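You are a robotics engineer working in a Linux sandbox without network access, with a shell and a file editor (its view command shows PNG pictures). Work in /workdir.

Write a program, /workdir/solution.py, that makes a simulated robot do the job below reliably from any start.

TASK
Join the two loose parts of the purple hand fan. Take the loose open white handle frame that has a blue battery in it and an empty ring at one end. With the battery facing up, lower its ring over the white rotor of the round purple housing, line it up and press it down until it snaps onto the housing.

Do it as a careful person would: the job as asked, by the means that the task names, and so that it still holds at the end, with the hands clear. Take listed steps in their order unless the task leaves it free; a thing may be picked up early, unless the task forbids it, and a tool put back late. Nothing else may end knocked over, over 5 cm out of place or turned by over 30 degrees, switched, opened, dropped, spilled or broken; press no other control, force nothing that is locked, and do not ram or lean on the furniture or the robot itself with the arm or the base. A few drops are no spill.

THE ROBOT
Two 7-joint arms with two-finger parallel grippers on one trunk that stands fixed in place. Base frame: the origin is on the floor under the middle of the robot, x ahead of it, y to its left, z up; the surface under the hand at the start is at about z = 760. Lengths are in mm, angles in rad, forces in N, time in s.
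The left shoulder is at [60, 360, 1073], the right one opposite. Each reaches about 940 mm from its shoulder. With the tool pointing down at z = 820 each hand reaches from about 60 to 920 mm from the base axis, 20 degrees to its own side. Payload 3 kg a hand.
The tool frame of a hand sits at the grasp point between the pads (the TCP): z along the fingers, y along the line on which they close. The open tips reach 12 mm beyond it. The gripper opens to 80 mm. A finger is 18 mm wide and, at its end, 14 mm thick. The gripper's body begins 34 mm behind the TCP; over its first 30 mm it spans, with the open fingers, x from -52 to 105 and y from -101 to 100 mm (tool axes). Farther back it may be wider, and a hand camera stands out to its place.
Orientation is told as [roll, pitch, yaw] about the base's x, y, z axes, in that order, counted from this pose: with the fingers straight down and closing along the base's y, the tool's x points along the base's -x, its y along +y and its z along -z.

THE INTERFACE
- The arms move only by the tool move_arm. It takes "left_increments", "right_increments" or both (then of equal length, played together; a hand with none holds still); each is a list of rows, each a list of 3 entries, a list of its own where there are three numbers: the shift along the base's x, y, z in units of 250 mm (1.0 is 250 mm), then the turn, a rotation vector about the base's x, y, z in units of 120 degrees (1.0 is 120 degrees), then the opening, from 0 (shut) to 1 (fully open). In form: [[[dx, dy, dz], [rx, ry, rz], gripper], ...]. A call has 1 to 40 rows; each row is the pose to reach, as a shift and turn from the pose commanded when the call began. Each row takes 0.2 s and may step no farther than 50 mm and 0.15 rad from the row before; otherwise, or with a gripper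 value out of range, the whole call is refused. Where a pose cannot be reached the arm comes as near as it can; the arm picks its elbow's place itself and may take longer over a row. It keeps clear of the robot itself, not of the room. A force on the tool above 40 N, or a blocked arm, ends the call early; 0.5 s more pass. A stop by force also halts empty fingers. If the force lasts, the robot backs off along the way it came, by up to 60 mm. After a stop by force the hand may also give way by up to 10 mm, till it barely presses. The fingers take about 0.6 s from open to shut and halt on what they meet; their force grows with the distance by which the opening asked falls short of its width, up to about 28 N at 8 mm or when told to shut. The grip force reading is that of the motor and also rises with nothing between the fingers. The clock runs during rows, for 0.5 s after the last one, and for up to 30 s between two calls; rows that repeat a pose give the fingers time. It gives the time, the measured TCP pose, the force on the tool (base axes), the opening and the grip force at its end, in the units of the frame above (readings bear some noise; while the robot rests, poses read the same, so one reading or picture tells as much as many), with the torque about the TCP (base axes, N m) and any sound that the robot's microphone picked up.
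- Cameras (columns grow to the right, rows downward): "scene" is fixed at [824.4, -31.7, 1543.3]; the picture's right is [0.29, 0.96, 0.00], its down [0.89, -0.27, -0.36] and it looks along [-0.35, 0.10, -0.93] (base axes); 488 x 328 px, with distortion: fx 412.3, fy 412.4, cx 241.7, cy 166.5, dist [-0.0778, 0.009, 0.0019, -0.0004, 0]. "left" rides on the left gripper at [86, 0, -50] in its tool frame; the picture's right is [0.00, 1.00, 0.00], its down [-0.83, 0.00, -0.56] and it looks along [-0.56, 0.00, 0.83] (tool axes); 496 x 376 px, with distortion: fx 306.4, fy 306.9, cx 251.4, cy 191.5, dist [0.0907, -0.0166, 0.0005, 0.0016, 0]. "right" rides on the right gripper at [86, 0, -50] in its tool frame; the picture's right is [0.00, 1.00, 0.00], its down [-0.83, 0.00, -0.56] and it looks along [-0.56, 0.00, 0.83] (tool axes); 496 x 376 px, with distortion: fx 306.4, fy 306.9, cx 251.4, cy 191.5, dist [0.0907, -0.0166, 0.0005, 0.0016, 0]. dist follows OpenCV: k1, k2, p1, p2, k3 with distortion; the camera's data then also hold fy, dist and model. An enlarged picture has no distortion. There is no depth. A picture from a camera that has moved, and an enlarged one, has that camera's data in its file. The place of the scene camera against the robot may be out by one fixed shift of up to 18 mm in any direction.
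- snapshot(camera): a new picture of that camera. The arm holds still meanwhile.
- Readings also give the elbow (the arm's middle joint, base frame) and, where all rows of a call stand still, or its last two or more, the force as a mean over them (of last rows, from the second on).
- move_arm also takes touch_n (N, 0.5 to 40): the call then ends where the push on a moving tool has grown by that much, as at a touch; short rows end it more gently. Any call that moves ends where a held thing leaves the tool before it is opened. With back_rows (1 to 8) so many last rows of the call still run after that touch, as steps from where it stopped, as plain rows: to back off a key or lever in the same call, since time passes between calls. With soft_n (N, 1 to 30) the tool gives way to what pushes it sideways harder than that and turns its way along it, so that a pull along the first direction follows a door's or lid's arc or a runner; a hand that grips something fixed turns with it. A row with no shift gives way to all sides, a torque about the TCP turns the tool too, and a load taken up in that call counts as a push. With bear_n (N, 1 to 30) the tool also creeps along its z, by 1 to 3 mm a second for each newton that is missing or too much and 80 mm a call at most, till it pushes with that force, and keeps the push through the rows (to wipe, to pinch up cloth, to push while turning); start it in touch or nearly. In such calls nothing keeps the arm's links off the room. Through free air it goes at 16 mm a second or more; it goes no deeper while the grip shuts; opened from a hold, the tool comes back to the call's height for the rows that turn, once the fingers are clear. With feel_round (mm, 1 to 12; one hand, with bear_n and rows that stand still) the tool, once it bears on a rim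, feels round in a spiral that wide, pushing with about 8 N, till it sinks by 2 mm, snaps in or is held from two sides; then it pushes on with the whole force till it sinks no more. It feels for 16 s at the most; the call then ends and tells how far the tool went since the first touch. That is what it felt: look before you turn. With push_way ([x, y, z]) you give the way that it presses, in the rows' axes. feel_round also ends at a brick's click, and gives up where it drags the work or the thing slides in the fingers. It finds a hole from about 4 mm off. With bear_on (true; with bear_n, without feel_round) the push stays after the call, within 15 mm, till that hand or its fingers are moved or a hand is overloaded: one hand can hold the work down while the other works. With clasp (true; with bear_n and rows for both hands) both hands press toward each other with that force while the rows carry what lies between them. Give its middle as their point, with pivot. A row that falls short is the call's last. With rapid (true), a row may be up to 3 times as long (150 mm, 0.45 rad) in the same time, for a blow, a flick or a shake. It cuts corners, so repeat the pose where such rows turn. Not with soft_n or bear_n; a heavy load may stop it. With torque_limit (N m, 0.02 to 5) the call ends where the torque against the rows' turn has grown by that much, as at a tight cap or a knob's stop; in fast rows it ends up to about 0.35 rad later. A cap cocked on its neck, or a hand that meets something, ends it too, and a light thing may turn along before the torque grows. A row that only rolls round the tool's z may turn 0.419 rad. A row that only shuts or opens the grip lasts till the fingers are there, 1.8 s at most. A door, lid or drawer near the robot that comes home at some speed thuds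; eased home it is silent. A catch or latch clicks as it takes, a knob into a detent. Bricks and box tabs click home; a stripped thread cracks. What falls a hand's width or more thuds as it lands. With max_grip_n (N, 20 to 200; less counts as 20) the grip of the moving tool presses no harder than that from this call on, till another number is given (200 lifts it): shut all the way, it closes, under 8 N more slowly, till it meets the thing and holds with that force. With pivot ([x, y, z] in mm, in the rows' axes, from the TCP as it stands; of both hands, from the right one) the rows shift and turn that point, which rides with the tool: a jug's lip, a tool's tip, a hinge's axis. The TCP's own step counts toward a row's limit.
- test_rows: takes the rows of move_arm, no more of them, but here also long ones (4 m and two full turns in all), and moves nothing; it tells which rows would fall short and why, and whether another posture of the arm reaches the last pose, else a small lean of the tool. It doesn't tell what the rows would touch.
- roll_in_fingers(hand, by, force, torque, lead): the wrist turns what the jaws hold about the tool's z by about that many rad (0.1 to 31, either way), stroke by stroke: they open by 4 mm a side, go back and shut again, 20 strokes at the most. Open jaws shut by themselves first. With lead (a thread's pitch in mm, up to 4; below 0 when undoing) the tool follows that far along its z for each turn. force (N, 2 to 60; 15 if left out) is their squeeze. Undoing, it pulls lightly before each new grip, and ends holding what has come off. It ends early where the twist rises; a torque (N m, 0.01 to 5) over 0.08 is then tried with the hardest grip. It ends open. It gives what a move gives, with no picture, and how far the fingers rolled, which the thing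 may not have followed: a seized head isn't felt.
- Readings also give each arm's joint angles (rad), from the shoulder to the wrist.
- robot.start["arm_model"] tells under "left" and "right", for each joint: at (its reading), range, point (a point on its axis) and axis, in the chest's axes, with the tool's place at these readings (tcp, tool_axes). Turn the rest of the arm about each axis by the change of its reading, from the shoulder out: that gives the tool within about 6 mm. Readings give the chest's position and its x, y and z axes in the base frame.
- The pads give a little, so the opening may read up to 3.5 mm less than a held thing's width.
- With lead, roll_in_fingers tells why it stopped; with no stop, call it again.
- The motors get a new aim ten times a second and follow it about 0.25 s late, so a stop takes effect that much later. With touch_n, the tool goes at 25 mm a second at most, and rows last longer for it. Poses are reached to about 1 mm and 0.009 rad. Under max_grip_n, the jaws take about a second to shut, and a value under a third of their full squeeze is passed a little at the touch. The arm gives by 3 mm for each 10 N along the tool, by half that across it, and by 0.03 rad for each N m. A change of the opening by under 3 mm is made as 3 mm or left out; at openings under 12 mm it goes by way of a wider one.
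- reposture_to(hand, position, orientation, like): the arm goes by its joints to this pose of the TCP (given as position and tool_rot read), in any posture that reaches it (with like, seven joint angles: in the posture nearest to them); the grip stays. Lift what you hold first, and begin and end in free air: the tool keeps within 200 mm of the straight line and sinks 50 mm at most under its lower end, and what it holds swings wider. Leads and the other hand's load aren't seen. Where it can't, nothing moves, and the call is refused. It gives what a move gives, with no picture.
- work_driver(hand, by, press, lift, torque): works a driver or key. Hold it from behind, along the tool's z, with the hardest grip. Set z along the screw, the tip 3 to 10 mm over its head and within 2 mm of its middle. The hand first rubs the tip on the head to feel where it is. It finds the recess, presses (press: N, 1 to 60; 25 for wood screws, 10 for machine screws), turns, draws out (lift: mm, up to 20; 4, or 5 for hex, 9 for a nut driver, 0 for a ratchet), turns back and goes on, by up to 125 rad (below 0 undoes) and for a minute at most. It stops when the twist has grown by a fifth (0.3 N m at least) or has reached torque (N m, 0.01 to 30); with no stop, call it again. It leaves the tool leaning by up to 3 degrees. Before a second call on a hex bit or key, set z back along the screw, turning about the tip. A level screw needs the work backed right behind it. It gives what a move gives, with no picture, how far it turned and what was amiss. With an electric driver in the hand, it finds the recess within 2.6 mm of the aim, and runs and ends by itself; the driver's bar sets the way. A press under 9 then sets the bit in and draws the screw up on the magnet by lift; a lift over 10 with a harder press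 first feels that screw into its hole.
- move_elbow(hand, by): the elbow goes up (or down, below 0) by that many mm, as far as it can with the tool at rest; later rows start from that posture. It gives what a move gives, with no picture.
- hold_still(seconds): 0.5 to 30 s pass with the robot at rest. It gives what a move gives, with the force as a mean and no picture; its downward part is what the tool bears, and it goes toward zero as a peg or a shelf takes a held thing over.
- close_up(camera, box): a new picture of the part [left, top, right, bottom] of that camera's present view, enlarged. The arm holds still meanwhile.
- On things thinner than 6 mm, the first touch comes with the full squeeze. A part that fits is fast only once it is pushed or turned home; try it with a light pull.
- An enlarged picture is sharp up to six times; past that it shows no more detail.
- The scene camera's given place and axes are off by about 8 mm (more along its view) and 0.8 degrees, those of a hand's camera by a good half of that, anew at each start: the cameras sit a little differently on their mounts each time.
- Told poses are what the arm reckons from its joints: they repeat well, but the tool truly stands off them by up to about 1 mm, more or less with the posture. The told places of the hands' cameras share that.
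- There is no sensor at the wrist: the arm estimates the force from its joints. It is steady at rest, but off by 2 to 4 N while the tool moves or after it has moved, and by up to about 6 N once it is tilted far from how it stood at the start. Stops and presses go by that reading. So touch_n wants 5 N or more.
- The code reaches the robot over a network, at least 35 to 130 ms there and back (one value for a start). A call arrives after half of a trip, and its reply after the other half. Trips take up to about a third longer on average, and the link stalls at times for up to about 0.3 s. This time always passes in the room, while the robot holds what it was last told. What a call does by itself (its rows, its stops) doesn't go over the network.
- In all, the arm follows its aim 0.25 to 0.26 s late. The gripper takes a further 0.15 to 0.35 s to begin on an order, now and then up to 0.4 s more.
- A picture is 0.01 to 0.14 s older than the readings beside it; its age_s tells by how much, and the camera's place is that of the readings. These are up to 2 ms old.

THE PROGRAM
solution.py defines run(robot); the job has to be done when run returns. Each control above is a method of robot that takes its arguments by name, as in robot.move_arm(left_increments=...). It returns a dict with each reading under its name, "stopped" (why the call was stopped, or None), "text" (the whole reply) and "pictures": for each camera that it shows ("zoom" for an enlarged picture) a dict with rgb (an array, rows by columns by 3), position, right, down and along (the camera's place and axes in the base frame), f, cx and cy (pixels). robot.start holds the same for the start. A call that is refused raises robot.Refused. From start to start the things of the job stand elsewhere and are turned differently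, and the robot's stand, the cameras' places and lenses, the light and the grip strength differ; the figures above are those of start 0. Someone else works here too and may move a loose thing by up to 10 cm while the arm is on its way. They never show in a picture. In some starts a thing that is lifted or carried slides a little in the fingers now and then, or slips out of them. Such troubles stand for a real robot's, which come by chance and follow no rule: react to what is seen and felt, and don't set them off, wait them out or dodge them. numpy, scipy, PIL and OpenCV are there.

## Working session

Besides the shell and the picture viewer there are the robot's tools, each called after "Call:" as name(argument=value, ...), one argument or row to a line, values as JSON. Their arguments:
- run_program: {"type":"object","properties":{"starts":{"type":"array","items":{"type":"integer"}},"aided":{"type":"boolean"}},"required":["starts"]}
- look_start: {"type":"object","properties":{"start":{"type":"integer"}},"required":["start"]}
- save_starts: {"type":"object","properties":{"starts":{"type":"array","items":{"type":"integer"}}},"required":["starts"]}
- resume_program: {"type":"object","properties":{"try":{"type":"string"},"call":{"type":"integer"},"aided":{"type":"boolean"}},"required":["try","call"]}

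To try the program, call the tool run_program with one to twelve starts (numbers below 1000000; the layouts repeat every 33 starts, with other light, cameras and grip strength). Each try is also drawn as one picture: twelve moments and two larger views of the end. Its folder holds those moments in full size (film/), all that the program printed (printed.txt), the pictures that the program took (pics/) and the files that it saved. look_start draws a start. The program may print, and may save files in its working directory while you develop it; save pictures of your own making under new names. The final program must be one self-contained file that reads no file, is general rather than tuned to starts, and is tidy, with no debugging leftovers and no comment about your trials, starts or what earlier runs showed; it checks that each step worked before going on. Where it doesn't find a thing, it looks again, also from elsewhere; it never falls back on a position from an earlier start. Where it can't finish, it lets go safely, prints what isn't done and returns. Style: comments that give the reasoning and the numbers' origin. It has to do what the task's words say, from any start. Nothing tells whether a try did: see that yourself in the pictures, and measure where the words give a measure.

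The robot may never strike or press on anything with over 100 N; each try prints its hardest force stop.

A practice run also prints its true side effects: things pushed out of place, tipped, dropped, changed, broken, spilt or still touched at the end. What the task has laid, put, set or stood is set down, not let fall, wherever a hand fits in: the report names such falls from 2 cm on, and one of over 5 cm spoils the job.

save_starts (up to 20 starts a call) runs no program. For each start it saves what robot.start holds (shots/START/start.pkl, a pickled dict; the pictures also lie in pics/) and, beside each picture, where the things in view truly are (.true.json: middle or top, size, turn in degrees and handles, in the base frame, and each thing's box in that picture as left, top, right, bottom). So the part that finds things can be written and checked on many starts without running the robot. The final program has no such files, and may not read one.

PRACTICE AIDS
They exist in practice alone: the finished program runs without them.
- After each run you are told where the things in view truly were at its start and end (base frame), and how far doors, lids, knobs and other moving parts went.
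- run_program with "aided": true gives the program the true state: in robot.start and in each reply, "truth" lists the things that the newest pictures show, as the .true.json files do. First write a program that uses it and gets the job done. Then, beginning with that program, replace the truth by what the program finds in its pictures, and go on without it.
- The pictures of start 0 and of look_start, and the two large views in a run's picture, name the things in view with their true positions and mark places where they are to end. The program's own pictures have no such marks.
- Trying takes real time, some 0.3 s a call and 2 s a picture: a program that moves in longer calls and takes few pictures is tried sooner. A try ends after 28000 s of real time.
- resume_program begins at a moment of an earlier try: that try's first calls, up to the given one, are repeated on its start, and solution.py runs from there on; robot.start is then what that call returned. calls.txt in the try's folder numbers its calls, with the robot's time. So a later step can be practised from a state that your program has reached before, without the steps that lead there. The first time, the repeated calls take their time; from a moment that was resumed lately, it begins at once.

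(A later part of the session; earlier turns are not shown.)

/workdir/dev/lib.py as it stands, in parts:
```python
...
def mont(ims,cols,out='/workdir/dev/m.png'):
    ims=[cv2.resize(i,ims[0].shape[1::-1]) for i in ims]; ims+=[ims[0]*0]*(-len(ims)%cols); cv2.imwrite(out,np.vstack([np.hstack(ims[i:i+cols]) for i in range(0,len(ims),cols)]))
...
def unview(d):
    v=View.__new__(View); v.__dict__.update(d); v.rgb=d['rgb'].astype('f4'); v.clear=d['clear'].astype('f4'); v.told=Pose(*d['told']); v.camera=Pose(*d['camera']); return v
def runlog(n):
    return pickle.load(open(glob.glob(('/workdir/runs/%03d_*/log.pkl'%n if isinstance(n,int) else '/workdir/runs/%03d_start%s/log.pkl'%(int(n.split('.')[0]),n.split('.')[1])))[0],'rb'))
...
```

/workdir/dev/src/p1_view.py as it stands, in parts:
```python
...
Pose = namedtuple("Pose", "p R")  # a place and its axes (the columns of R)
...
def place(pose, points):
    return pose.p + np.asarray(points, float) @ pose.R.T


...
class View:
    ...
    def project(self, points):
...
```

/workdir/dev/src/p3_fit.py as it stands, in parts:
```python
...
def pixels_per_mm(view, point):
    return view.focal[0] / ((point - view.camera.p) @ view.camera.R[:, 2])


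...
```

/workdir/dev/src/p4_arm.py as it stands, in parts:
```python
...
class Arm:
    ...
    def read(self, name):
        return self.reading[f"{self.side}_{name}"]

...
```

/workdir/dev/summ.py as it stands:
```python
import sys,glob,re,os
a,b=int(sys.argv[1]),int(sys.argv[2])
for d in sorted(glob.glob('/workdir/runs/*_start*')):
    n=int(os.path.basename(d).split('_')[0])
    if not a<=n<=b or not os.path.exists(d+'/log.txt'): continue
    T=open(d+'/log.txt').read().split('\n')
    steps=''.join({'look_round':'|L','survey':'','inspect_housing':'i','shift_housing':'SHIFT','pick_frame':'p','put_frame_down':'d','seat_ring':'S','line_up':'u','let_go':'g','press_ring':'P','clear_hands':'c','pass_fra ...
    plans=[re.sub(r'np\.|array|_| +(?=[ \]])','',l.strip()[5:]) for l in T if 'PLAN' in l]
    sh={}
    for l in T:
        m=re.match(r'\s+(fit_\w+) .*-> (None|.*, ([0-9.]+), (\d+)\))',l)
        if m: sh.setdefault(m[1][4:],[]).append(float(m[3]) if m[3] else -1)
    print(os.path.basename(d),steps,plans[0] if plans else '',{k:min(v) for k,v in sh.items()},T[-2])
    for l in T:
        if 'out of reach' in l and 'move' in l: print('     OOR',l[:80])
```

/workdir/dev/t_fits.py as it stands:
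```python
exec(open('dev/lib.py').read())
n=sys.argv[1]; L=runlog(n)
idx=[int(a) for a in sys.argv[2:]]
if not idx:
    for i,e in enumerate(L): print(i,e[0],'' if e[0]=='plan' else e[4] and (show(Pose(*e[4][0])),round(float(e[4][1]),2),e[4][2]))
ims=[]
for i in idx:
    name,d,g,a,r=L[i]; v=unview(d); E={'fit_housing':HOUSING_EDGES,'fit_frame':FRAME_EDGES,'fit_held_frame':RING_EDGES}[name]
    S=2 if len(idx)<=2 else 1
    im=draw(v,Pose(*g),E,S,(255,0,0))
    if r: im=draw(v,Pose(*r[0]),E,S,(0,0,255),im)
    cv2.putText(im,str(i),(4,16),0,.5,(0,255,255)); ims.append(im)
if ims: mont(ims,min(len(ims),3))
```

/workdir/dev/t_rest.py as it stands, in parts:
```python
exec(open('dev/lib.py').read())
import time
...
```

```bash
cd /workdir; python dev/summ.py 24 24; sed 's/array//g; s/np\.//g; s/  */ /g; s/ err \[[^]]*\]//; s/; the commanded.*one//' runs/024_start13/log.txt | awk '/PLAN/{p=1} p' | head -120 | cut -c1-260
```

```text
024_start12 |LiRELAYpdgpSugPc (29.3, 'right', 7, False, None) room 12 {'housing': 0.9, 'frame': 0.79, 'held_frame': 0.91} end t 135.9 cpu 25
024_start13 |LiSHIFTiRELAYpdgpSugPPULLcdg|LipSugPPULLgc (29.2, 'right', -13, False, ('right', ([ 0.03, -11.5 , 0.]), -10, 10)) room 12 {'housing': 0.88, 'frame': 0.66, 'held_frame': -1} end t 333.7 cpu 46
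024_start14 |LiSHIFTc|Li (41.4, 'right', 0, False, ('right', ([-21.97, 19.42, 0.]), 50, 10)) room 72 {'housing': 0.92} end t 88.0 cpu 21
     OOR      move r 15 [ 830.15 -245.93  785.57] [269.53  10.  ] err [ 15.15 -11.47   3.
024_start15 |LiSHIFTiipSugPc (7.7, 'right', 0, True, ('left', ([0.74, 9.7 , 0.]), -20, 0)) room 144 {'housing': 0.87, 'frame': 0.83, 'held_frame': 0.86} end t 124.1 cpu 17
024_start16 |LiSHIFTiRELAYpdgpSugPc (21.3, 'right', 0, False, ('right', ([-4.65, -8.54, 0.]), -20, 10)) room 72 {'housing': 0.88, 'frame': 0.8, 'held_frame': 0.91} end t 151.2 cpu 21
024_start17 |LipSugPc (2.8, 'right', 0, True, None) room 0 {'housing': 0.87, 'frame': 0.91, 'held_frame': 0.76} end t 80.1 cpu 12
024_start18 |LiSHIFTipSugPc (10.8, 'left', 7, True, ('right', ([ -3.74, -14. , 0.]), 30, 0)) room 0 {'housing': 0.9, 'frame': 0.86, 'held_frame': 0.87} end t 131.4 cpu 19
024_start4 |LiSHIFTipSugPc (10.7, 'left', 7, True, ('right', ([7.46, 6.24, 0.]), 20, 0)) room 72 {'housing': 0.88, 'frame': 0.88, 'held_frame': 0.84} end t 141.2 cpu 19
 PLAN (29.2, 'right', -13, False_, ('right', ([ 0.03, -11.5 , 0. ]), -10, 10)) room 12
shift_housing t 34.8 cpu 12
 move r 13 [ 836.04 -289.23 861.11] [124.17 10. ] F [0.3, -1.5, 2.3] gap 74.1 q3 0.351 q7 -1.799 motor[846.0, -306.0, 773.0]/34.0/0
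 fit_housing guess [ 847.28 -305.77 760.11 0. 0. -55.83] -> (([ 847.35, -305.75, 759.88, 0.05, 0.07, -55.95]), 0.99, 196)
 move r 2 [ 847.35 -305.75 822.11] [124.17 10. ] F [-1.4, -3.6, -1.0] gap 74.1 q3 0.33 q7 -1.827 motor[846.0, -306.0, 773.0]/34.0/0
 move r 7 [ 847.35 -305.75 786.11] [124.17 10. ] F [-1.4, -3.3, 1.5] gap 74.1 q3 0.314 q7 -1.822 motor[846.0, -306.0, 773.0]/34.0/0
 move r 5 [ 847.35 -305.75 786.11] [124.17 10. ] F [-0.4, -2.8, 1.2] gap 58.1 q3 0.314 q7 -1.822 motor[847.0, -306.0, 773.0]/34.0/0
 move r 9 [ 847.39 -317.26 786.11] [114.17 10. ] F [-2.0, -2.1, 0.3] gap 58.1 q3 0.284 q7 -1.679 motor[846.0, -317.0, 773.0]/24.0/0
 move r 5 [ 847.39 -317.26 786.11] [114.17 10. ] F [-2.0, -1.9, 0.5] gap 74.1 q3 0.284 q7 -1.679 motor[846.0, -317.0, 773.0]/24.0/0
 move r 5 [ 847.39 -317.26 826.11] [114.17 10. ] F [-1.3, -2.5, 0.2] gap 74.1 q3 0.295 q7 -1.688 motor[846.0, -317.0, 773.0]/24.0/0
inspect_housing t 59.2 cpu 13
 move r 7 [ 825.44 -279.66 861.47] [120. 34.14] F [0.3, -2.7, 2.5] gap 79.9 q3 0.089 q7 -1.365 motor[846.0, -317.0, 773.0]/24.0/0
 fit_housing guess [ 847. -317. 760.11 0. 0. -65.83] -> (([ 847.59, -317.42, 759.94, 0. , 0.01, -65.79]), 0.94, 196)
 move r 17 [ 838.77 -319.2 872.52] [195. 10.] F [-1.5, -1.5, 0.8] gap 79.9 q3 0.599 q7 -3.089 motor[846.0, -317.0, 773.0]/24.0/0
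 fit_housing guess [ 847.59 -317.42 759.94 0. 0.01 -65.79] -> (([ 847.33, -317.11, 760.23, 0.03, 0.04, -65.86]), 0.95, 196)
 learn [ 847.4 -317.3 760.36 0. 0. -65.83] L [0. 0. 0. 0. 0. 0.] R [-1.93 2.4 1. -0.06 -0.05 0. ] table 760.36
 PLAN (20.3, 'right', -13, False_, None) room 0
pass_frame_on t 66.4 cpu 14
 REST [ 696. -101.73 760.11 0. 0. 61. ]
pick_frame t 66.4 cpu 18
 move r 20 [ 686.01 -452.73 1001.19] [69.58 0. ] F [1.0, -1.8, -0.4] gap 79.9 q3 0.365 q7 -1.267 motor[846.0, -317.0, 773.0]/24.0/0
 move r 14 [ 576.9 -548.1 1030.36] [-20. 0.] F [-0.8, 0.2, 0.0] gap 79.9 q3 0.154 q7 0.009 motor[846.0, -317.0, 773.0]/24.0/0
 move l 20 [728.21 91.56 913.87] [-118.12 8.54] F [0.6, -0.3, 1.4] gap 79.9 q3 0.19 q7 -1.475 motor[846.0, -317.0, 773.0]/24.0/0 handl[793.0, 14.0, 771.0]/-135.0/0
 move l 7 [763.16 -13.8 887.08] [-150. 34.14] F [0.3, -1.9, 1.3] gap 79.9 q3 0.052 q7 -1.56 motor[846.0, -317.0, 773.0]/24.0/0 handl[793.0, 14.0, 771.0]/-135.0/0
 move l 16 [768.84 38.32 850.61] [-224. 12.] F [0.6, 0.1, 0.1] gap 79.9 q3 0.565 q7 -3.243 motor[846.0, -317.0, 773.0]/24.0/0 handl[793.0, 14.0, 771.0]/-135.0/0
 fit_frame guess [829.27 -20.03 760.11 0. 0. 136. ] -> (([826.6 , -27.47, 755.86, 0.02, -0.07, 135.09]), 0.89, 266)
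 fit_frame guess [829.27 -20.03 760.11 0. 0. 136. ] -> (([823.57, -22.48, 757.02, 0. , -0.06, 135.13]), 0.66, 195)
 learn [828.11 -24.02 760.14 0. 0. 135.09] L [-1.89 -2.65 -4.2 0.1 -0.08 0.01] R [-1.93 2.36 1.21 -0.06 -0.05 0. ] table 760.14
 move l 3 [768.62 35.29 805.64] [-224.91 0. ] F [0.3, -1.0, 1.6] gap 46.1 q3 0.508 q7 -3.304 motor[846.0, -317.0, 773.0]/24.0/0 handl[793.0, 14.0, 771.0]/-135.0/0
 move l 6 [768.62 35.29 775.64] [-224.91 0. ] F [2.2, 0.1, 3.4] gap 46.1 q3 0.494 q7 -3.304 motor[846.0, -317.0, 773.0]/24.0/0 handl[793.0, 14.0, 771.0]/-135.0/0
 move l 5 [768.62 35.29 775.64] [-224.91 0. ] F [1.4, -0.8, 3.0] gap 33.2 q3 0.494 q7 -3.304 motor[846.0, -317.0, 773.0]/24.0/0 handl[792.0, 13.0, 771.0]/-135.0/0
put_frame_down t 98.5 cpu 20
carry t 98.5 cpu 20
 move l 20 [753.08 4.33 795.43] [-85.62 0. ] F [-0.2, 0.1, 1.3] gap 33.2 q3 0.159 q7 -0.962 motor[846.0, -317.0, 773.0]/24.0/0 handl[751.0, 37.0, 787.0]/4.0/1
 move l 20 [736.72 -28.26 789.81] [61. 0.] F [0.2, 1.2, 1.4] gap 32.9 q3 -0.225 q7 1.491 motor[846.0, -317.0, 773.0]/24.0/0 handl[721.0, -57.0, 779.0]/151.0/2
 move l 2 [736.72 -28.26 789.61] [61. 0.] F [0.7, 0.8, 1.3] gap 32.9 q3 -0.225 q7 1.497 motor[846.0, -317.0, 773.0]/24.0/0 handl[721.0, -57.0, 778.0]/151.0/2
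 move l 6 [736.72 -28.26 774.61] [61. 0.] F [0.3, -0.7, 3.4] gap 32.9 q3 -0.218 q7 1.494 stopped in row 6 (left hand): the force on the tool changed by as much as was asked; the commanded pose now lies on the row's line, as far along as the tool got motor[846.
let_go t 111.1 cpu 21
 move l 5 [737.5 -28.8 780.6] [61.08 0.4 ] F [-0.1, -0.7, 3.3] gap 45.9 q3 -0.218 q7 1.494 motor[846.0, -317.0, 773.0]/24.0/0 handl[722.0, -57.0, 771.0]/151.0/0
 move l 6 [737.5 -28.8 815.6] [61.08 0.4 ] F [0.4, -0.6, 2.0] gap 45.9 q3 -0.223 q7 1.494 motor[846.0, -317.0, 773.0]/24.0/0 handl[722.0, -57.0, 771.0]/151.0/0
 PLAN (12.8, 'right', -13, True_, None) room 0
pick_frame t 115.0 cpu 21
 move l 20 [ 576.76 548.12 1030.14] [20. 0.] F [0.6, -0.5, 1.5] gap 79.9 q3 -0.499 q7 -0.03 motor[846.0, -317.0, 773.0]/24.0/0
 move l 1 [ 576.76 548.12 1030.14] [20. 0.] F [-0.3, -0.5, 0.8] gap 79.9 q3 -0.499 q7 -0.024 motor[846.0, -317.0, 773.0]/24.0/0
 move r 17 [723.15 -52.75 852.33] [61. -1.] F [1.0, -0.8, -0.5] gap 79.9 q3 0.438 q7 -0.428 motor[846.0, -317.0, 773.0]/24.0/0 handl[722.0, -57.0, 771.0]/151.0/0
 fit_frame guess [ 696. -101.73 760.11 0. 0. 61. ] -> (([ 698.06, -101.44, 759.98, -0.01, -0.03, 61.3 ]), 0.85, 214)
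 learn [ 698.05 -101.46 760.12 0. 0. 61.3 ] L [-1.89 -2.65 -4.19 0.1 -0.08 0.01] R [-1.93 2.4 1.19 -0.05 -0.05 0. ] table 760.12
 move r 3 [724.94 -52.34 807.34] [ 61.3 -13. ] F [-0.8, -3.7, 0.2] gap 46.1 q3 0.476 q7 -0.476 motor[846.0, -317.0, 773.0]/24.0/0 handl[722.0, -57.0, 771.0]/151.0/0
 move r 6 [724.94 -52.34 777.34] [ 61.3 -13. ] F [-0.4, -1.5, 0.8] gap 46.1 q3 0.452 q7 -0.476 motor[846.0, -317.0, 773.0]/24.0/0 handl[722.0, -57.0, 771.0]/151.0/0
 move r 5 [724.94 -52.34 777.34] [ 61.3 -13. ] F [-0.9, -1.8, 0.5] gap 33.2 q3 0.452 q7 -0.475 motor[846.0, -317.0, 773.0]/24.0/0 handl[722.0, -57.0, 771.0]/151.0/0
carry t 131.2 cpu 22
 move r 20 [ 824.45 -267.75 829.55] [-25.38 -13. ] F [-1.1, -1.7, 0.2] gap 33.2 q3 -0.038 q7 0.689 motor[846.0, -317.0, 773.0]/24.0/0 handl[820.0, -266.0, 822.0]/65.0/0
 move r 9 [ 870.89 -368.27 832.57] [-65.83 -13. ] F [-1.5, -2.0, 1.1] gap 33.2 q3 -0.211 q7 1.225 ('ring-h', ([ 0.34, 0.19, 55.51, 0.22, -0.06, -0.01])) motor[846.0, -317.0, 773.0]/24.0/0 handl[868.0, -365.0, 826.0]/24.0/0
seat_ring t 138.3 cpu 22
line_up t 138.3 cpu 22
 fit_held_frame guess [ 847.71 -317.54 815.87 0.22 -0.06 -65.84] -> (([ 848.64, -316.83, 815.85, -0.04, -0.16, -65.84]), 0.82, 153)
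 fit_housing guess [ 847.4 -317.3 760.36 0. 0. -65.83] -> (([ 847.61, -317.48, 759.27, -0. , 0.01, -65.75]), 0.88, 57)
 move r 3 [ 869.96 -368.93 825.69] [-65.73 -12.84] F [-2.7, -3.7, -0.5] gap 33.2 q3 -0.209 q7 1.227 ('ring-h', ([-0.31, -0.28, 48.48, -0.15, -0.1 , -0.12])) motor[846.0, -317.0, 773.0]/24.0/0 handl[867.0, -365.0, 819.0]/24.0/0
 move r 6 [ 870.45 -369.08 805.11] [-65.61 -12.74] F [-1.8, -1.9, 1.5] gap 33.2 q3 -0.206 q7 1.223 ('ring-h', ([ 0.51, -0.17, 27.88, -0.15, -0.1 , 0.39])) motor[846.0, -317.0, 773.0]/24.0/0 handl[868.0, -365.0, 798.0]/24.0/0
 move r 3 [ 870.04 -368.73 800.12] [-66.01 -12.63] F [-1.3, -1.3, 1.4] gap 33.2 q3 -0.208 q7 1.232 ('ring-h', ([ 0.23, 0.45, 23.04, -0.15, -0.05, -0.12])) motor[846.0, -317.0, 773.0]/24.0/0 handl[868.0, -365.0, 794.0]/24.0/0
 move r 2 [ 869.62 -368.69 797.04] [-65.88 -12.59] F [2.1, -2.6, 1.2] gap 33.2 q3 -0.208 q7 1.234 ('ring-h', ([-0.59, -0.38, 19.94, -0.15, -0.05, -0.12])) motor[846.0, -317.0, 773.0]/24.0/0 handl[867.0, -365.0, 791.0]/24.0/0
 move r 6 [ 870.31 -369.04 790.06] [-65.76 -12.54] F [-1.6, -0.7, 1.4] gap 33.2 q3 -0.199 q7 1.223 stopped in row 6 (right hand): the force on the tool changed by as much as was asked; the commanded pose now lies on the row's line, as far along as the tool got
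 move r 16 [ 869.9 -369.3 793.4] [-65.91 -12.43] F [-0.5, -3.0, 3.2] gap 33.2 q3 -0.199 q7 1.222 ('ring-h', ([ 0.31, 0.41, 17.07, -0.37, 0.7 , 0.06])) motor[845.0, -318.0, 773.0]/24.0/0 handl[868.0, -365.0, 787.0]/24.0/1
 fit_held_frame guess [ 848.11 -317.6 777.19 -0.37 0.7 -65.69] -> (([ 848.05, -317.68, 777.33, -0.53, 0.65, -65.69]), 0.72, 162)
let_go t 149.8 cpu 23
 move r 5 [ 869.9 -369.3 793.4] [-65.91 -12.43] F [-1.4, -2.0, 1.1] gap 46.2 q3 -0.199 q7 1.222 ('ring-h', ([ 0.09, 0.4 , 16.97, -0.37, 0.7 , 0.06])) motor[845.0, -318.0, 773.0]/24.0/0 handl[868.0, -366.0, 782.0]/24.0/9
 move r 6 [ 869.9 -369.3 828.4] [-65.91 -12.43] F [0.7, -1.6, -0.1] gap 46.2 q3 -0.202 q7 1.215 motor[845.0, -318.0, 773.0]/24.0/0 handl[868.0, -366.0, 782.0]/24.0/9
press_ring t 154.6 cpu 23
 move r 11 [ 845.53 -379.27 872.12] [-105. 34.14] F [-0.9, -0.5, 0.9] gap 79.9 q3 0.11 q7 1.388 motor[845.0, -318.0, 773.0]/24.0/0 handl[868.0, -366.0, 782.0]/24.0/9
 fit_frame guess [ 847.7 -317.68 777.72 0. 7. -65.75] -> (([ 846.83, -318.23, 779.53, 0.76, 7.05, -65.4 ]), 0.94, 186)
 move r 20 [ 848.15 -344.13 870.89] [30.21 0. ] F [-0.4, -2.6, -1.5] gap 46.1 q3 0.145 q7 -0.454 motor[845.0, -318.0, 773.0]/24.0/0 handl[868.0, -366.0, 782.0]/24.0/9
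 move r 14 [ 849.77 -322.28 828.58] [114.25 8. ] F [-1.0, -1.1, 0.6] gap 46.1 q3 0.272 q7 -1.744 motor[845.0, -318.0, 773.0]/24.0/0 handl[868.0, -366.0, 782.0]/24.0/9
 move r 3 [ 849.77 -322.28 812.58] [114.25 8. ] F [-0.9, -2.8, 1.1] gap 46.1 q3 0.267 q7 -1.74 motor[845.0, -318.0, 773.0]/24.0/0 handl[868.0, -367.0, 782.0]/24.0/9
 move r 20 [ 849.77 -322.28 783.02] [114.25 8. ] F [-1.3, -2.8, 3.5] gap 46.1 q3 0.267 q7 -1.742 stopped in row 15 (right hand): the force on the tool changed by as much as was asked; the commanded pose now lies on the row's line, as far along as the tool got 
 move r 5 [ 849.77 -322.28 833.58] [114.25 8. ] F [-0.4, -2.2, -1.4] gap 46.1 q3 0.269 q7 -1.744 motor[846.0, -318.0, 773.0]/24.0/0 handl[869.0, -367.0, 782.0]/24.0/9
 move r 6 [ 835.13 -300.29 872.12] [120. 34.14] F [-1.7, -2.2, 2.7] gap 79.9 q3 0.038 q7 -1.419 motor[846.0, -318.0, 773.0]/24.0/0
 fit_frame guess [ 847.7 -317.68 777.72 0. 7. -65.75] -> (([ 848.26, -318.95, 778.55, 2.03, 6.93, -64.63]), 0.97, 186)
 move r 6 [ 849.77 -322.28 828.58] [114.25 8. ] F [-2.4, -1.0, -0.3] gap 46.1 q3 0.257 q7 -1.74 motor[846.0, -318.0, 773.0]/24.0/0 handl[869.0, -367.0, 782.0]/24.0/9
 move r 3 [ 849.77 -322.28 812.58] [114.25 8. ] F [-1.8, -2.6, 0.9] gap 46.1 q3 0.251 q7 -1.737 motor[846.0, -318.0, 773.0]/24.0/0 handl[869.0, -367.0, 782.0]/24.0/9
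 move r 20 [ 849.77 -322.28 783.02] [114.25 8. ] F [-2.0, -2.1, 4.4] gap 45.9 q3 0.255 q7 -1.738 stopped in row 20 (right hand): the force on the tool changed by as much as was asked; the commanded pose now lies on the row's line, as far along as the tool got 
 move r 5 [ 849.77 -322.28 833.58] [114.25 8. ] F [-1.5, -1.3, 0.0] gap 46.1 q3 0.253 q7 -1.744 motor[848.0, -318.0, 773.0]/24.0/0
 move r 6 [ 835.13 -300.29 872.12] [120. 34.14] F [-0.6, -3.4, 0.2] gap 79.9 q3 0.03 q7 -1.436 motor[848.0, -318.0, 773.0]/24.0/0
 fit_frame guess [ 847.7 -317.68 777.72 0. 7. -65.75] -> (([ 850.62, -318.47, 778.04, 2.07, 6.75, -65.23]), 0.96, 186)
holds_to_a_pull t 187.4 cpu 25
 move r 20 [ 861. -350.67 870.7 ] [-11.8 0. ] F [-0.5, -2.3, 0.4] gap 46.1 q3 0.002 q7 0.223 motor[848.0, -318.0, 773.0]/24.0/0
 move r 10 [ 874.2 -371.06 828.54] [-65.23 -6.25] F [-1.1, -4.2, -0.5] gap 46.1 q3 -0.171 q7 1.148 motor[848.0, -318.0, 773.0]/24.0/0
 move r 2 [ 874.2 -371.06 818.54] [-65.23 -6.25] F [0.5, -0.5, 1.2] gap 46.1 q3 -0.169 q7 1.15 motor[848.0, -318.0, 773.0]/24.0/0
 move r 6 [ 874.2 -371.06 788.54] [-65.23 -6.25] F [-1.6, -1.8, -0.7] gap 46.1 q3 -0.161 q7 1.159 motor[848.0, -318.0, 773.0]/24.0/0
 move r 5 [ 874.2 -371.06 788.54] [-65.23 -6.25] F [-1.8, -1.3, -0.4] gap 33.3 q3 -0.161 q7 1.159 motor[847.0, -318.0, 773.0]/24.0/0
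 fit_held_frame guess [ 850.62 -318.47 778.04 2.07 6.75 -65.23] -> None
clear_hands t 200.8 cpu 25
 move r 8 [ 874.2 -371.06 830.12] [-65.23 -6.25] F [-0.1, 0.1, -0.1] gap 33.3 q3 -0.11 q7 1.162 ('ring-h', ([ 2.67, 4.17, 59.47, 2.07, 6.81, 0.63])) motor[847.0, -318.0, 773.0]/24.0/0
 REST [737.32 -57.79 760.11 0. 0. -65.11]
put_frame_down t 203.9 cpu 28
carry t 203.9 cpu 28
 move r 20 [ 773.47 -137.75 793.5 ] [-65.13 -12.25] F [-2.0, -2.1, 2.3] gap 14.8 q3 -0.171 q7 1.569 motor[713.0, -209.0, 774.0]/-93.0/3 handl[785.0, -144.0, 780.0]/29.0/55
 move r 4 [ 760.88 -108.59 800.16] [-65.11 -13. ] F [-1.7, -0.5, -2.1] gap 14.8 q3 -0.178 q7 1.616 motor[713.0, -209.0, 774.0]/-93.0/2 handl[772.0, -116.0, 786.0]/28.0/55
 move r 9 [ 760.88 -108.59 776.33] [-65.11 -13. ] F [-0.7, -1.0, 0.3] gap 14.8 q3 -0.178 q7 1.618 stopped in row 5 (right hand): the force on the tool changed by as much as was asked; the commanded pose now lies on the row's line, as far along as the tool got 
let_go t 214.9 cpu 28
 move r 5 [ 761.6 -108.7 794.1] [-65.25 -12.78] F [-0.8, -2.1, -0.3] gap 45.9 q3 -0.182 q7 1.621 motor[713.0, -209.0, 774.0]/-92.0/2 handl[759.0, -121.0, 771.0]/24.0/0
 move r 6 [ 761.6 -108.7 829.1] [-65.25 -12.78] F [0.6, -1.6, 2.6] gap 45.9 q3 -0.187 q7 1.611 motor[713.0, -209.0, 774.0]/-92.0/2 handl[759.0, -121.0, 771.0]/24.0/0
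 move r 4 [ 761.6 -108.7 870.12] [-65.25 -12.78] F [-0.3, -1.7, 0.7] gap 45.9 q3 -0.19 q7 1.599 motor[713.0, -209.0, 774.0]/-92.0/2 handl[759.0, -121.0, 771.0]/24.0/0
look_round t 219.8 cpu 28
survey t 219.8 cpu 28
 move r 10 [ 836.45 -359.13 1070.5 ] [-105. 34.14] F [-1.6, -2.7, -0.6] gap 79.9 q3 -0.019 q7 1.546 motor[713.0, -209.0, 774.0]/-92.0/2 handl[759.0, -121.0, 771.0]/24.0/0
 move r 3 [ 794.07 -401.6 1070.5 ] [-105. 34.14] F [-3.2, 0.0, -1.0] gap 79.9 q3 -0.037 q7 1.435 motor[713.0, -209.0, 774.0]/-92.0/2 handl[759.0, -121.0, 771.0]/24.0/0
 move r 3 [ 793.98 -316.75 1070.5 ] [-105. 34.14] F [-2.3, -1.9, -1.4] gap 79.9 q3 -0.007 q7 1.52 motor[713.0, -209.0, 774.0]/-92.0/2 handl[759.0, -121.0, 771.0]/24.0/0
inspect_housing t 225.7 cpu 29
 move r 8 [ 702.45 -251.13 861.49] [-105. 34.14] F [-1.6, -1.5, -2.2] gap 79.9 q3 0.105 q7 1.203 motor[713.0, -209.0, 774.0]/-92.0/2 handl[759.0, -121.0, 771.0]/24.0/0
 fit_housing guess [ 713.61 -209.48 760.12 0. 0. 0. ] -> (([ 714.1 , -208.56, 761. , -0. , 0. , 178.13]), 0.96, 196)
 move r 17 [ 720.99 -213.74 872.53] [-30. 10.] F [-2.4, -1.8, -0.8] gap 79.9 q3 0.042 q7 0.658 motor[713.0, -209.0, 774.0]/-92.0/2 handl[759.0, -121.0, 771.0]/24.0/0
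 fit_housing guess [ 714.1 -208.56 761. -0. 0. 178.13] -> (([ 714.21, -209.13, 760.09, -0.09, -0.06, 177.94]), 0.93, 196)
 learn [ 714.21 -208.85 760.35 0. 0. 178.03] L [-1.84 -2.61 -4.4 0.1 -0.07 0.01] R [-1.83 2.51 1.1 -0.04 -0.05 0. ] table 760.35
survey t 233.4 cpu 30
 move r 8 [ 769.52 -144.79 1070.72] [-75. 34.14] F [-1.8, -1.2, -0.9] gap 79.9 q3 0.096 q7 1.37 motor[713.0, -209.0, 774.0]/-92.0/2 handl[759.0, -121.0, 771.0]/24.0/0
 move r 3 [ 741.23 -197.7 1070.72] [-75. 34.14] F [-1.3, -1.9, -1.8] gap 79.9 q3 0.079 q7 1.264 motor[713.0, -209.0, 774.0]/-92.0/2 handl[759.0, -121.0, 771.0]/24.0/0
 move r 3 [ 716.6 -116.5 1070.72] [-75. 34.14] F [-1.2, -2.7, -0.7] gap 79.9 q3 0.115 q7 1.349 motor[713.0, -209.0, 774.0]/-92.0/2 handl[759.0, -121.0, 771.0]/24.0/0
survey t 239.6 cpu 31
 move r 5 [ 725.37 -250.49 1070.72] [-75. 34.14] F [-1.4, -1.9, -0.7] gap 79.9 q3 0.052 q7 1.18 motor[713.0, -209.0, 774.0]/-92.0/2 handl[759.0, -121.0, 771.0]/24.0/0
 move r 3 [ 690.39 -299.24 1070.72] [-75. 34.14] F [-1.0, -2.1, -0.3] gap 79.9 q3 0.024 q7 1.089 motor[713.0, -209.0, 774.0]/-92.0/2 handl[759.0, -121.0, 771.0]/24.0/0
```

View /workdir/runs/024_start13/film.png

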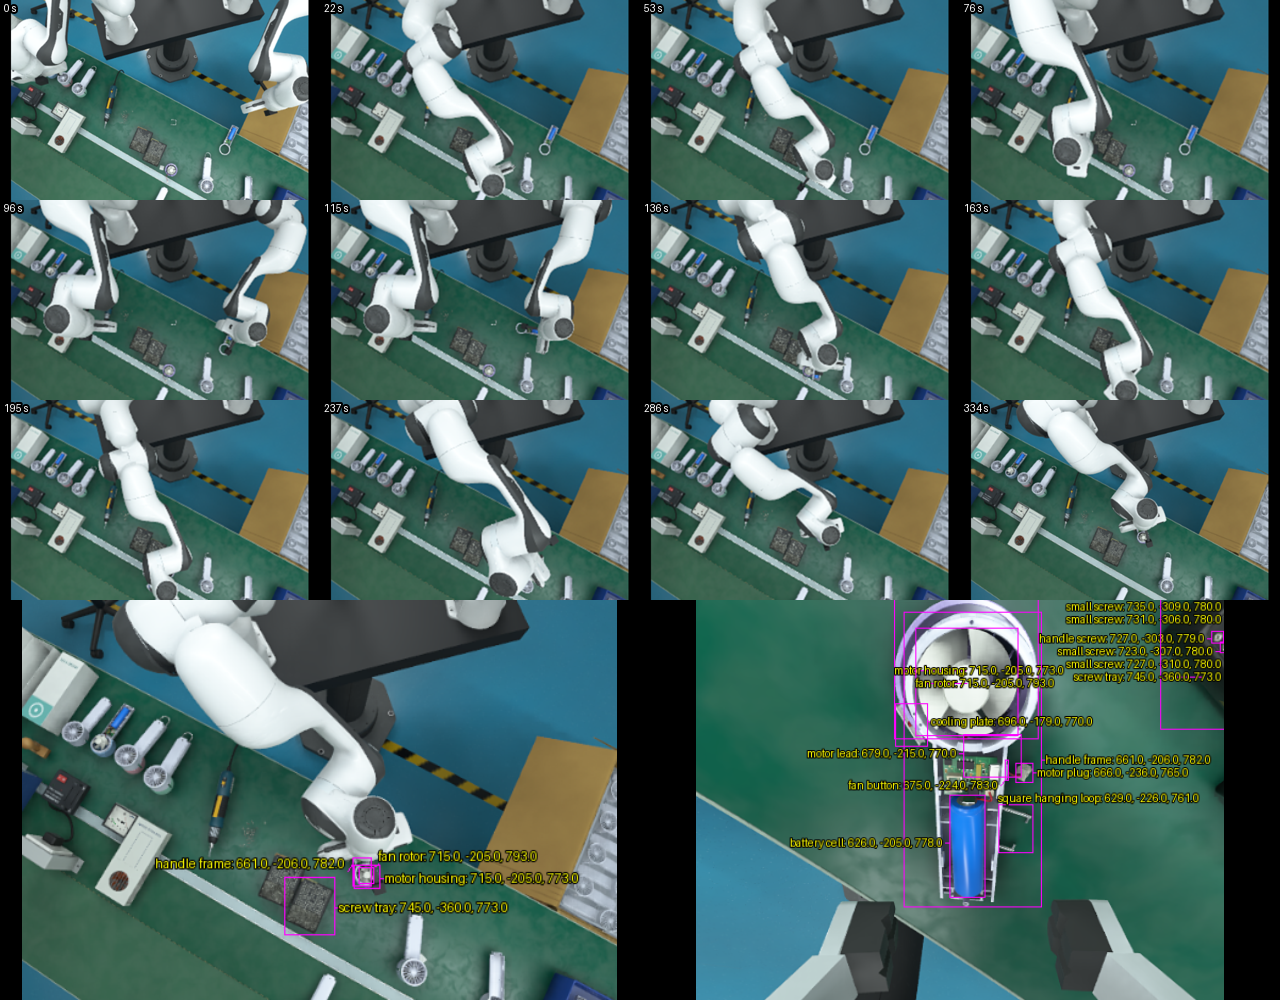

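```bash
cd /workdir; sed 's/array//g; s/np\.//g; s/  */ /g; s/; the commanded pose now lies on the row.s line, as far along as the tool got//; s/the force on the tool changed by as much as was asked/TOUCH/' runs/024_start13/log.txt | grep -E "TOUCH" | cut -c1-300;  sed 's/array//g; s/np\.//g; s/  */ /g; s/; the commanded pose now lies on the row.s line, as far along as the tool got//; s/the force on the tool changed by as much as was asked/TOUCH/' runs/024_start13/log.txt | tail -52 | cut -c1-260; python dev/t_fits.py 24.13
```

```text
 move l 6 [736.72 -28.26 774.61] [61. 0.] err [ 0.78 -0.54 5.99] F [0.3, -0.7, 3.4] gap 32.9 q3 -0.218 q7 1.494 stopped in row 6 (left hand): TOUCH motor[846.0, -317.0, 773.0]/24.0/0 handl[722.0, -57.0, 771.0]/151.0/0
 move r 6 [ 870.31 -369.04 790.06] [-65.76 -12.54] err [-0.41 -0.26 3.34] F [-1.6, -0.7, 1.4] gap 33.2 q3 -0.199 q7 1.223 stopped in row 6 (right hand): TOUCH ('ring-h', ([ 0.02, -0.01, 16.87, -0.37, 0.7 , 0.06])) motor[846.0, -317.0, 773.0]/24.0/0 handl[867.0, -365.0, 787.0]/24.0/1
 move r 20 [ 849.77 -322.28 783.02] [114.25 8. ] err [ 1.33 0.58 24.58] F [-1.3, -2.8, 3.5] gap 46.1 q3 0.267 q7 -1.742 stopped in row 15 (right hand): TOUCH motor[846.0, -318.0, 773.0]/24.0/0 handl[868.0, -367.0, 787.0]/23.0/3
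 move r 20 [ 849.77 -322.28 783.02] [114.25 8. ] err [ 3.83 -0.12 24.18] F [-2.0, -2.1, 4.4] gap 45.9 q3 0.255 q7 -1.738 stopped in row 20 (right hand): TOUCH motor[848.0, -318.0, 774.0]/24.0/3
 move r 9 [ 760.88 -108.59 776.33] [-65.11 -13. ] err [ 0.72 -0.11 17.77] F [-0.7, -1.0, 0.3] gap 14.8 q3 -0.178 q7 1.618 stopped in row 5 (right hand): TOUCH motor[713.0, -209.0, 774.0]/-92.0/2 handl[772.0, -116.0, 780.0]/28.0/55
 move r 6 [ 657.64 -207.59 790.05] [178.8 -10.83] err [-0.04 0.29 3.35] F [-0.9, -1.4, 0.0] gap 33.2 q3 0.7 q7 -2.545 stopped in row 5 (right hand): TOUCH ('ring-h', ([-0.01, -0.62, 16.92, -0.81, 0.2 , 0.1 ])) motor[713.0, -209.0, 773.0]/-93.0/0 handl[660.0, -208.0, 787.0]/-91.0/0
 move r 20 [ 713.11 -208.96 782.38] [178.81 0. ] err [ 0.79 0.46 24.12] F [-2.4, -2.0, 3.3] gap 46.1 q3 0.62 q7 -2.503 stopped in row 14 (right hand): TOUCH motor[714.0, -206.0, 773.0]/-91.0/0 handl[660.0, -208.0, 787.0]/-89.0/1
 move r 20 [ 713.11 -208.96 782.38] [178.81 0. ] err [ 1.79 1.26 24.22] F [-1.4, -2.2, 3.6] gap 46.2 q3 0.586 q7 -2.527 stopped in row 16 (right hand): TOUCH motor[715.0, -205.0, 773.0]/-91.0/0 handl[661.0, -207.0, 787.0]/-90.0/1
 move r 6 [ 761.57 -124.3 775.85] [-66.06 0. ] err [-0.27 -0. -0.65] F [-0.1, -2.1, 1.3] gap 45.9 q3 -0.091 q7 1.431 motor[713.0, -209.0, 774.0]/-92.0/2 handl[759.0, -121.0, 771.0]/24.0/0
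 move r 5 [ 761.57 -124.3 775.85] [-66.06 0. ] err [-0.27 -0. -0.55] F [0.1, -2.1, 1.5] gap 33.2 q3 -0.091 q7 1.431 motor[713.0, -209.0, 774.0]/-92.0/2 handl[759.0, -121.0, 771.0]/24.0/0
carry t 261.8 cpu 42
 move r 20 [ 705.47 -169.07 827.25] [67.08 0. ] err [-0.27 -0.43 -0.35] F [0.6, -1.1, -0.5] gap 33.2 q3 0.342 q7 -0.696 motor[713.0, -209.0, 774.0]/-92.0/2 handl[703.0, -174.0, 822.0]/157.0/3
 move r 17 [ 658.73 -206.39 830.85] [178.03 0. ] err [ 0.07 -0.41 -0.05] F [-0.5, -1.1, -0.6] gap 33.2 q3 0.714 q7 -2.443 ('ring-h', ([-0.48, 0.11, 55.61, -0. , 0.11, -0.01])) motor[713.0, -209.0, 774.0]/-92.0/2 handl[663.0, -207.0, 826.0]/-92.0/11
seat_ring t 270.5 cpu 42
line_up t 270.5 cpu 42
 fit_held_frame guess [ 714.68 -208.98 815.96 -0. 0.11 178.02] -> (([ 715.9 , -209.21, 824.96, -0.43, 10.73, 178.02]), 0.78, 153)
 fit_housing guess [ 714.21 -208.85 760.35 0. 0. 178.03] -> (([ 713.6 , -208.99, 760.31, -0.01, 0.01, 178.6 ]), 0.99, 80)
 move r 3 [ 658.44 -206.73 831.77] [178.61 -10.73] err [-0.74 -0.17 -0.67] F [-0.5, -1.5, -1.1] gap 33.2 q3 0.742 q7 -2.552 ('ring-h', ([ 0.99, -0.22, 54.01, -0.39, -0.38, -0.06])) motor[713.0, -209.0, 774.0]/-92.0/2 handl[661.0, -207.0, 825.0]/-91.0/0
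 fit_held_frame guess [ 712.62 -208.75 814.36 -0.39 -0.38 178.54] -> (([ 713.15, -208.35, 814.69, -0.64, -0.09, 178.54]), 0.93, 152)
 fit_housing guess [ 713.6 -208.99 760.35 0. 0. 178.6 ] -> (([ 713.11, -208.96, 760.35, -0.02, 0. , 178.81]), 0.92, 59)
 move r 3 [ 658.38 -207.51 826.35] [178.87 -10.65] err [-0.48 -0.19 -0.25] F [0.6, -1.0, 0.5] gap 33.2 q3 0.737 q7 -2.55 ('ring-h', ([-0.27, 0.19, 49.45, -0.53, 0.03, -0.24])) motor[713.0, -209.0, 774.0]/-92.0/2 handl[661.0, -208.0, 820.0]/-91.0/0
 move r 6 [ 658.12 -207.47 804.92] [179.11 -10.68] err [-0.52 -0.13 -0.72] F [-0.9, -2.0, 0.5] gap 33.2 q3 0.71 q7 -2.543 ('ring-h', ([-0.05, -0.18, 27.83, -0.53, 0.32, 0.04])) motor[713.0, -209.0, 774.0]/-92.0/2 handl[661.0, -208.0, 798.0]/-91.0/0
 move r 2 [ 658.16 -207.54 800.4 ] [179.07 -11. ] err [-0.36 -0.26 -0.1 ] F [1.0, -0.9, -1.2] gap 33.2 q3 0.707 q7 -2.548 ('ring-h', ([-0.14, -0.11, 23.54, -0.64, -0.09, 0.14])) motor[713.0, -209.0, 774.0]/-92.0/2 handl[661.0, -208.0, 794.0]/-91.0/0
 move r 2 [ 658. -207.41 796.77] [178.94 -10.91] err [-0. -0.09 -0.37] F [0.2, -2.0, -1.4] gap 33.2 q3 0.703 q7 -2.546 ('ring-h', ([-0.33, -0.41, 19.64, -0.64, -0.09, 0.14])) motor[713.0, -209.0, 774.0]/-92.0/2 handl[661.0, -208.0, 790.0]/-91.0/0
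 move r 6 [ 657.64 -207.59 790.05] [178.8 -10.83] err [-0.04 0.29 3.35] F [-0.9, -1.4, 0.0] gap 33.2 q3 0.7 q7 -2.545 stopped in row 5 (right hand): TOUCH ('ring-h', ([-0.01, -0.62, 16.92, -0.81, 0.2 , 0.1 ])) motor[713.0, -209.0, 773.0]/-93.0/0 handl[660.0, -
 move r 16 [ 657.6 -207.3 793.4] [179.05 -11.12] err [-0.2 0. 0.1] F [-0.4, -1.6, -1.0] gap 33.2 q3 0.696 q7 -2.539 ('ring-h', ([ 0.21, -0.57, 16.97, -0.3 , 0.14, 0.2 ])) motor[714.0, -206.0, 773.0]/-92.0/0 handl[660.0, -208.0, 787.0]/-91.0/0
 fit_held_frame guess [ 712.92 -208.39 777.31 -0.3 0.14 179.01] -> (([ 712.51, -208.95, 777.11, -0.35, -0.06, 179.01]), 0.78, 152)
let_go t 283.8 cpu 43
 move r 5 [ 657.6 -207.3 793.4] [179.05 -11.12] err [-0.2 0. 0. ] F [-0.1, -1.6, -1.4] gap 46.2 q3 0.696 q7 -2.539 ('ring-h', ([ 0.21, -0.46, 16.87, -0.3 , 0.14, 0.09])) motor[714.0, -206.0, 773.0]/-92.0/0 handl[660.0, -207.0, 782.0]/-90.0/9
 move r 6 [ 657.6 -207.3 828.4] [179.05 -11.12] err [-0.2 -0.2 0. ] F [-1.4, -1.0, -2.0] gap 46.2 q3 0.735 q7 -2.553 motor[714.0, -206.0, 773.0]/-92.0/0 handl[660.0, -207.0, 782.0]/-90.0/9
press_ring t 288.0 cpu 43
 move r 10 [ 653.69 -186.95 872.34] [150. 34.14] err [ 0.21 -0.25 -0.14] F [-3.3, -2.5, 1.8] gap 79.9 q3 0.328 q7 -1.199 motor[714.0, -206.0, 773.0]/-92.0/0 handl[660.0, -207.0, 782.0]/-90.0/9
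 fit_frame guess [ 712.89 -208.96 777.94 0. 7. 178.81] -> (([ 713.37, -206.67, 778.88, 1.18, 6.46, -179.3 ]), 0.92, 186)
 move r 8 [ 713.11 -208.96 827.95] [178.81 0. ] err [-0.91 -0.44 -0.15] F [0.2, -0.9, 0.6] gap 46.1 q3 0.649 q7 -2.519 motor[714.0, -206.0, 773.0]/-92.0/0 handl[660.0, -207.0, 782.0]/-90.0/9
 move r 3 [ 713.11 -208.96 811.95] [178.81 0. ] err [-0.61 -0.24 -0.15] F [-0.5, -2.2, 0.3] gap 46.1 q3 0.63 q7 -2.508 motor[714.0, -206.0, 773.0]/-92.0/0 handl[660.0, -207.0, 782.0]/-90.0/9
 move r 20 [ 713.11 -208.96 782.38] [178.81 0. ] err [ 0.79 0.46 24.12] F [-2.4, -2.0, 3.3] gap 46.1 q3 0.62 q7 -2.503 stopped in row 14 (right hand): TOUCH motor[714.0, -206.0, 773.0]/-91.0/0 handl[660.0, -208.0, 787.0]/-89.0/1
 move r 5 [ 713.11 -208.96 832.95] [178.81 0. ] err [-1.41 -0.74 -0.95] F [-0.4, -0.3, -0.7] gap 46.1 q3 0.656 q7 -2.529 motor[715.0, -206.0, 773.0]/-92.0/0 handl[661.0, -206.0, 782.0]/-92.0/9
 move r 8 [ 653.69 -186.95 872.34] [150. 34.14] err [ 0.51 -0.05 0.06] F [-2.8, -2.6, 0.8] gap 79.9 q3 0.265 q7 -1.21 motor[715.0, -206.0, 773.0]/-92.0/0 handl[661.0, -206.0, 782.0]/-92.0/9
 fit_frame guess [ 712.89 -208.96 777.94 0. 7. 178.81] -> (([ 713.75, -206.84, 779.17, 1.33, 6.8 , 179.62]), 0.92, 186)
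 move r 8 [ 713.11 -208.96 827.95] [178.81 0. ] err [ 0.69 0.26 -0.85] F [-0.4, -1.0, -0.1] gap 46.1 q3 0.62 q7 -2.552 motor[715.0, -206.0, 773.0]/-92.0/0 handl[661.0, -206.0, 782.0]/-92.0/9
 move r 3 [ 713.11 -208.96 811.95] [178.81 0. ] err [ 0.39 0.16 -0.45] F [-1.8, 0.0, -0.9] gap 46.1 q3 0.602 q7 -2.541 motor[715.0, -206.0, 773.0]/-92.0/0 handl[661.0, -206.0, 782.0]/-92.0/9
 move r 20 [ 713.11 -208.96 782.38] [178.81 0. ] err [ 1.79 1.26 24.22] F [-1.4, -2.2, 3.6] gap 46.2 q3 0.586 q7 -2.527 stopped in row 16 (right hand): TOUCH motor[715.0, -205.0, 773.0]/-91.0/0 handl[661.0, -207.0, 787.0]/-90.0/1
 move r 5 [ 713.11 -208.96 832.95] [178.81 0. ] err [-1.61 -1.14 -1.65] F [-2.8, -2.1, 0.0] gap 46.1 q3 0.623 q7 -2.553 motor[715.0, -205.0, 773.0]/-91.0/0 handl[661.0, -206.0, 782.0]/-92.0/9
 move r 8 [ 653.69 -186.95 872.34] [150. 34.14] err [-1.19 -0.95 -1.74] F [-1.2, -2.7, 2.1] gap 79.9 q3 0.199 q7 -1.201 motor[715.0, -205.0, 773.0]/-91.0/0 handl[661.0, -206.0, 782.0]/-92.0/9
 fit_frame guess [ 712.89 -208.96 777.94 0. 7. 178.81] -> (([ 714.46, -206.47, 778.38, 1.15, 6.58, 178.96]), 0.9, 186)
holds_to_a_pull t 315.0 cpu 45
 move r 8 [ 657.07 -205.12 827.36] [178.96 6.58] err [-1.57 -0.88 -1.56] F [-0.8, -2.2, 1.2] gap 46.1 q3 0.564 q7 -2.433 motor[715.0, -205.0, 773.0]/-91.0/0 handl[661.0, -206.0, 782.0]/-92.0/9
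 move r 2 [ 657.07 -205.12 817.36] [178.96 6.58] err [ 0.23 -0.68 -0.06] F [-1.7, -2.9, 1.8] gap 46.1 q3 0.541 q7 -2.41 motor[715.0, -205.0, 773.0]/-91.0/0 handl[661.0, -206.0, 782.0]/-92.0/9
 move r 6 [ 657.07 -205.12 787.36] [178.96 6.58] err [ 0.83 -0.38 -0.16] F [-0.2, -3.0, 0.1] gap 46.1 q3 0.492 q7 -2.377 motor[715.0, -205.0, 773.0]/-91.0/0 handl[661.0, -206.0, 782.0]/-92.0/9
 move r 5 [ 657.07 -205.12 787.36] [178.96 6.58] err [ 0.83 -0.38 -0.16] F [-0.4, -3.0, 0.1] gap 33.3 q3 0.492 q7 -2.379 motor[715.0, -205.0, 773.0]/-91.0/0 handl[661.0, -206.0, 782.0]/-92.0/9
 fit_held_frame guess [ 714.46 -206.47 778.38 1.15 6.58 178.96] -> (([ 714.15, -208.01, 778.67, 1.7 , 7.22, 178.98]), 0.6, 167)
 move r 5 [ 657.07 -205.12 795.36] [178.96 6.58] err [ 0.23 -0.28 -0.16] F [-1.4, -1.7, -0.3] gap 33.3 q3 0.504 q7 -2.386 ('ring-h', ([-0.41, -1.07, 26.33, 1.7 , 7.22, 0.17])) motor[715.0, -205.0, 773.0]/-90.0/0 handl[661.0, -206.0, 790.0]/-92.0/9
 fit_held_frame guess [ 713.55 -207.91 786.67 1.7 7.22 178.98] -> (([ 714.06, -208.3 , 786.58, 2.35, 7.9 , 179. ]), 0.63, 167)
 move r 5 [ 657.07 -205.12 787.36] [178.96 6.58] err [ 0.53 -0.48 0.24] F [-1.1, -3.8, -0.2] gap 33.3 q3 0.492 q7 -2.377 ('ring-h', ([-1.24, -0.49, 18.64, 2.35, 7.9 , 0.19])) motor[715.0, -205.0, 773.0]/-90.0/0 handl[661.0, -206.0, 782.0]/-92.0/9
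let_go t 328.1 cpu 46
 move r 5 [ 657.07 -205.12 787.36] [178.96 6.58] err [ 0.53 -0.48 0.24] F [-0.9, -3.7, 0.5] gap 46.3 q3 0.492 q7 -2.377 ('ring-h', ([-1.24, -0.49, 18.64, 2.35, 7.9 , 0.19])) motor[715.0, -205.0, 773.0]/-90.0/0 handl[661.0, -206.0, 782.0]/-92.0/9
 move r 6 [ 657.07 -205.12 822.36] [178.96 6.58] err [ 0.03 -0.38 0.04] F [-2.4, -0.9, -0.4] gap 46.3 q3 0.548 q7 -2.416 motor[715.0, -205.0, 773.0]/-90.0/0 handl[661.0, -206.0, 782.0]/-92.0/9
clear_hands t 332.0 cpu 46
 move r 5 [ 657.07 -205.12 870.35] [178.96 6.58] err [ 0.13 0.22 -0.05] F [-1.7, -4.1, 0.0] gap 46.3 q3 0.627 q7 -2.473 motor[715.0, -205.0, 773.0]/-90.0/0 handl[661.0, -206.0, 782.0]/-92.0/9
end t 333.7 cpu 46
0 fit_housing (array([ 850.43, -304.66,  761.48,    0.  ,    0.01,  -55.74]), 1.0, 196)
1 fit_housing (array([ 846.77, -309.3 ,  760.24,    0.06,    0.03,  -55.9 ]), 0.98, 196)
2 plan 
3 fit_housing (array([ 847.35, -305.75,  759.88,    0.05,    0.07,  -55.95]), 0.99, 196)
4 fit_housing (array([ 847.59, -317.42,  759.94,    0.  ,    0.01,  -65.79]), 0.94, 196)
5 fit_housing (array([ 847.33, -317.11,  760.23,    0.03,    0.04,  -65.86]), 0.95, 196)
6 plan 
7 fit_frame (array([826.6 , -27.47, 755.86,   0.02,  -0.07, 135.09]), 0.89, 266)
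8 fit_frame (array([823.57, -22.48, 757.02,   0.  ,  -0.06, 135.13]), 0.66, 195)
9 plan 
10 fit_frame (array([ 698.06, -101.44,  759.98,   -0.01,   -0.03,   61.3 ]), 0.85, 214)
11 fit_held_frame (array([ 848.64, -316.83,  815.85,   -0.04,   -0.16,  -65.84]), 0.82, 153)
12 fit_housing (array([ 847.61, -317.48,  759.27,   -0.  ,    0.01,  -65.75]), 0.88, 57)
13 fit_held_frame (array([ 848.05, -317.68,  777.33,   -0.53,    0.65,  -65.69]), 0.72, 162)
14 fit_frame (array([ 846.83, -318.23,  779.53,    0.76,    7.05,  -65.4 ]), 0.94, 186)
15 fit_frame (array([ 848.26, -318.95,  778.55,    2.03,    6.93,  -64.63]), 0.97, 186)
16 fit_frame (array([ 850.62, -318.47,  778.04,    2.07,    6.75,  -65.23]), 0.96, 186)
17 fit_held_frame None
18 fit_housing (array([ 714.1 , -208.56,  761.  ,   -0.  ,    0.  ,  178.13]), 0.96, 196)
19 fit_housing (array([ 714.21, -209.13,  760.09,   -0.09,   -0.06,  177.94]), 0.93, 196)
20 plan 
21 fit_frame (array([738.85, -73.12, 760.27,  -0.01,  -0.04, -66.06]), 0.82, 266)
22 fit_held_frame (array([ 715.9 , -209.21,  824.96,   -0.43,   10.73,  178.02]), 0.78, 153)
23 fit_housing (array([ 713.6 , -208.99,  760.31,   -0.01,    0.01,  178.6 ]), 0.99, 80)
24 fit_held_frame (array([ 713.15, -208.35,  814.69,   -0.64,   -0.09,  178.54]), 0.93, 152)
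25 fit_housing (array([ 713.11, -208.96,  760.35,   -0.02,    0.  ,  178.81]), 0.92, 59)
26 fit_held_frame (array([ 712.51, -208.95,  777.11,   -0.35,   -0.06,  179.01]), 0.78, 152)
27 fit_frame (array([ 713.37, -206.67,  778.88,    1.18,    6.46, -179.3 ]), 0.92, 186)
28 fit_frame (array([ 713.75, -206.84,  779.17,    1.33,    6.8 ,  179.62]), 0.92, 186)
29 fit_frame (array([ 714.46, -206.47,  778.38,    1.15,    6.58,  178.96]), 0.9, 186)
30 fit_held_frame (array([ 714.15, -208.01,  778.67,    1.7 ,    7.22,  178.98]), 0.6, 167)
31 fit_held_frame (array([ 714.06, -208.3 ,  786.58,    2.35,    7.9 ,  179.  ]), 0.63, 167)
```

```bash
cd /workdir; cat > dev/t_crop.py <<'E'
exec(open('dev/lib.py').read())
# t_crop RUN half_mm idx... : enlarged crops round the fitted/guessed part
n=sys.argv[1]; half=float(sys.argv[2]); L=runlog(n); ims=[]
for i in [int(a) for a in sys.argv[3:]]:
    name,d,g,a,r=L[i]; v=unview(d); P=Pose(*(r[0] if r else g)); c=place(P,[5,0,20]); px=v.project(c); h=half*pixels_per_mm(v,c); S=210/h
    M=np.array([[S,0,210-S*px[0]],[0,S,210-S*px[1]]]); im=cv2.warpAffine(v.rgb[...,::-1].astype('u1'),M,(420,420),flags=cv2.INTER_CUBIC)
    cv2.putText(im,str(i),(4,16),0,.5,(0,255,255)); ims.append(im)
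mont(ims,min(len(ims),3))
E
python dev/t_crop.py 24.13 42 12 13 14 15 16 17
```

```text
(no output)
```

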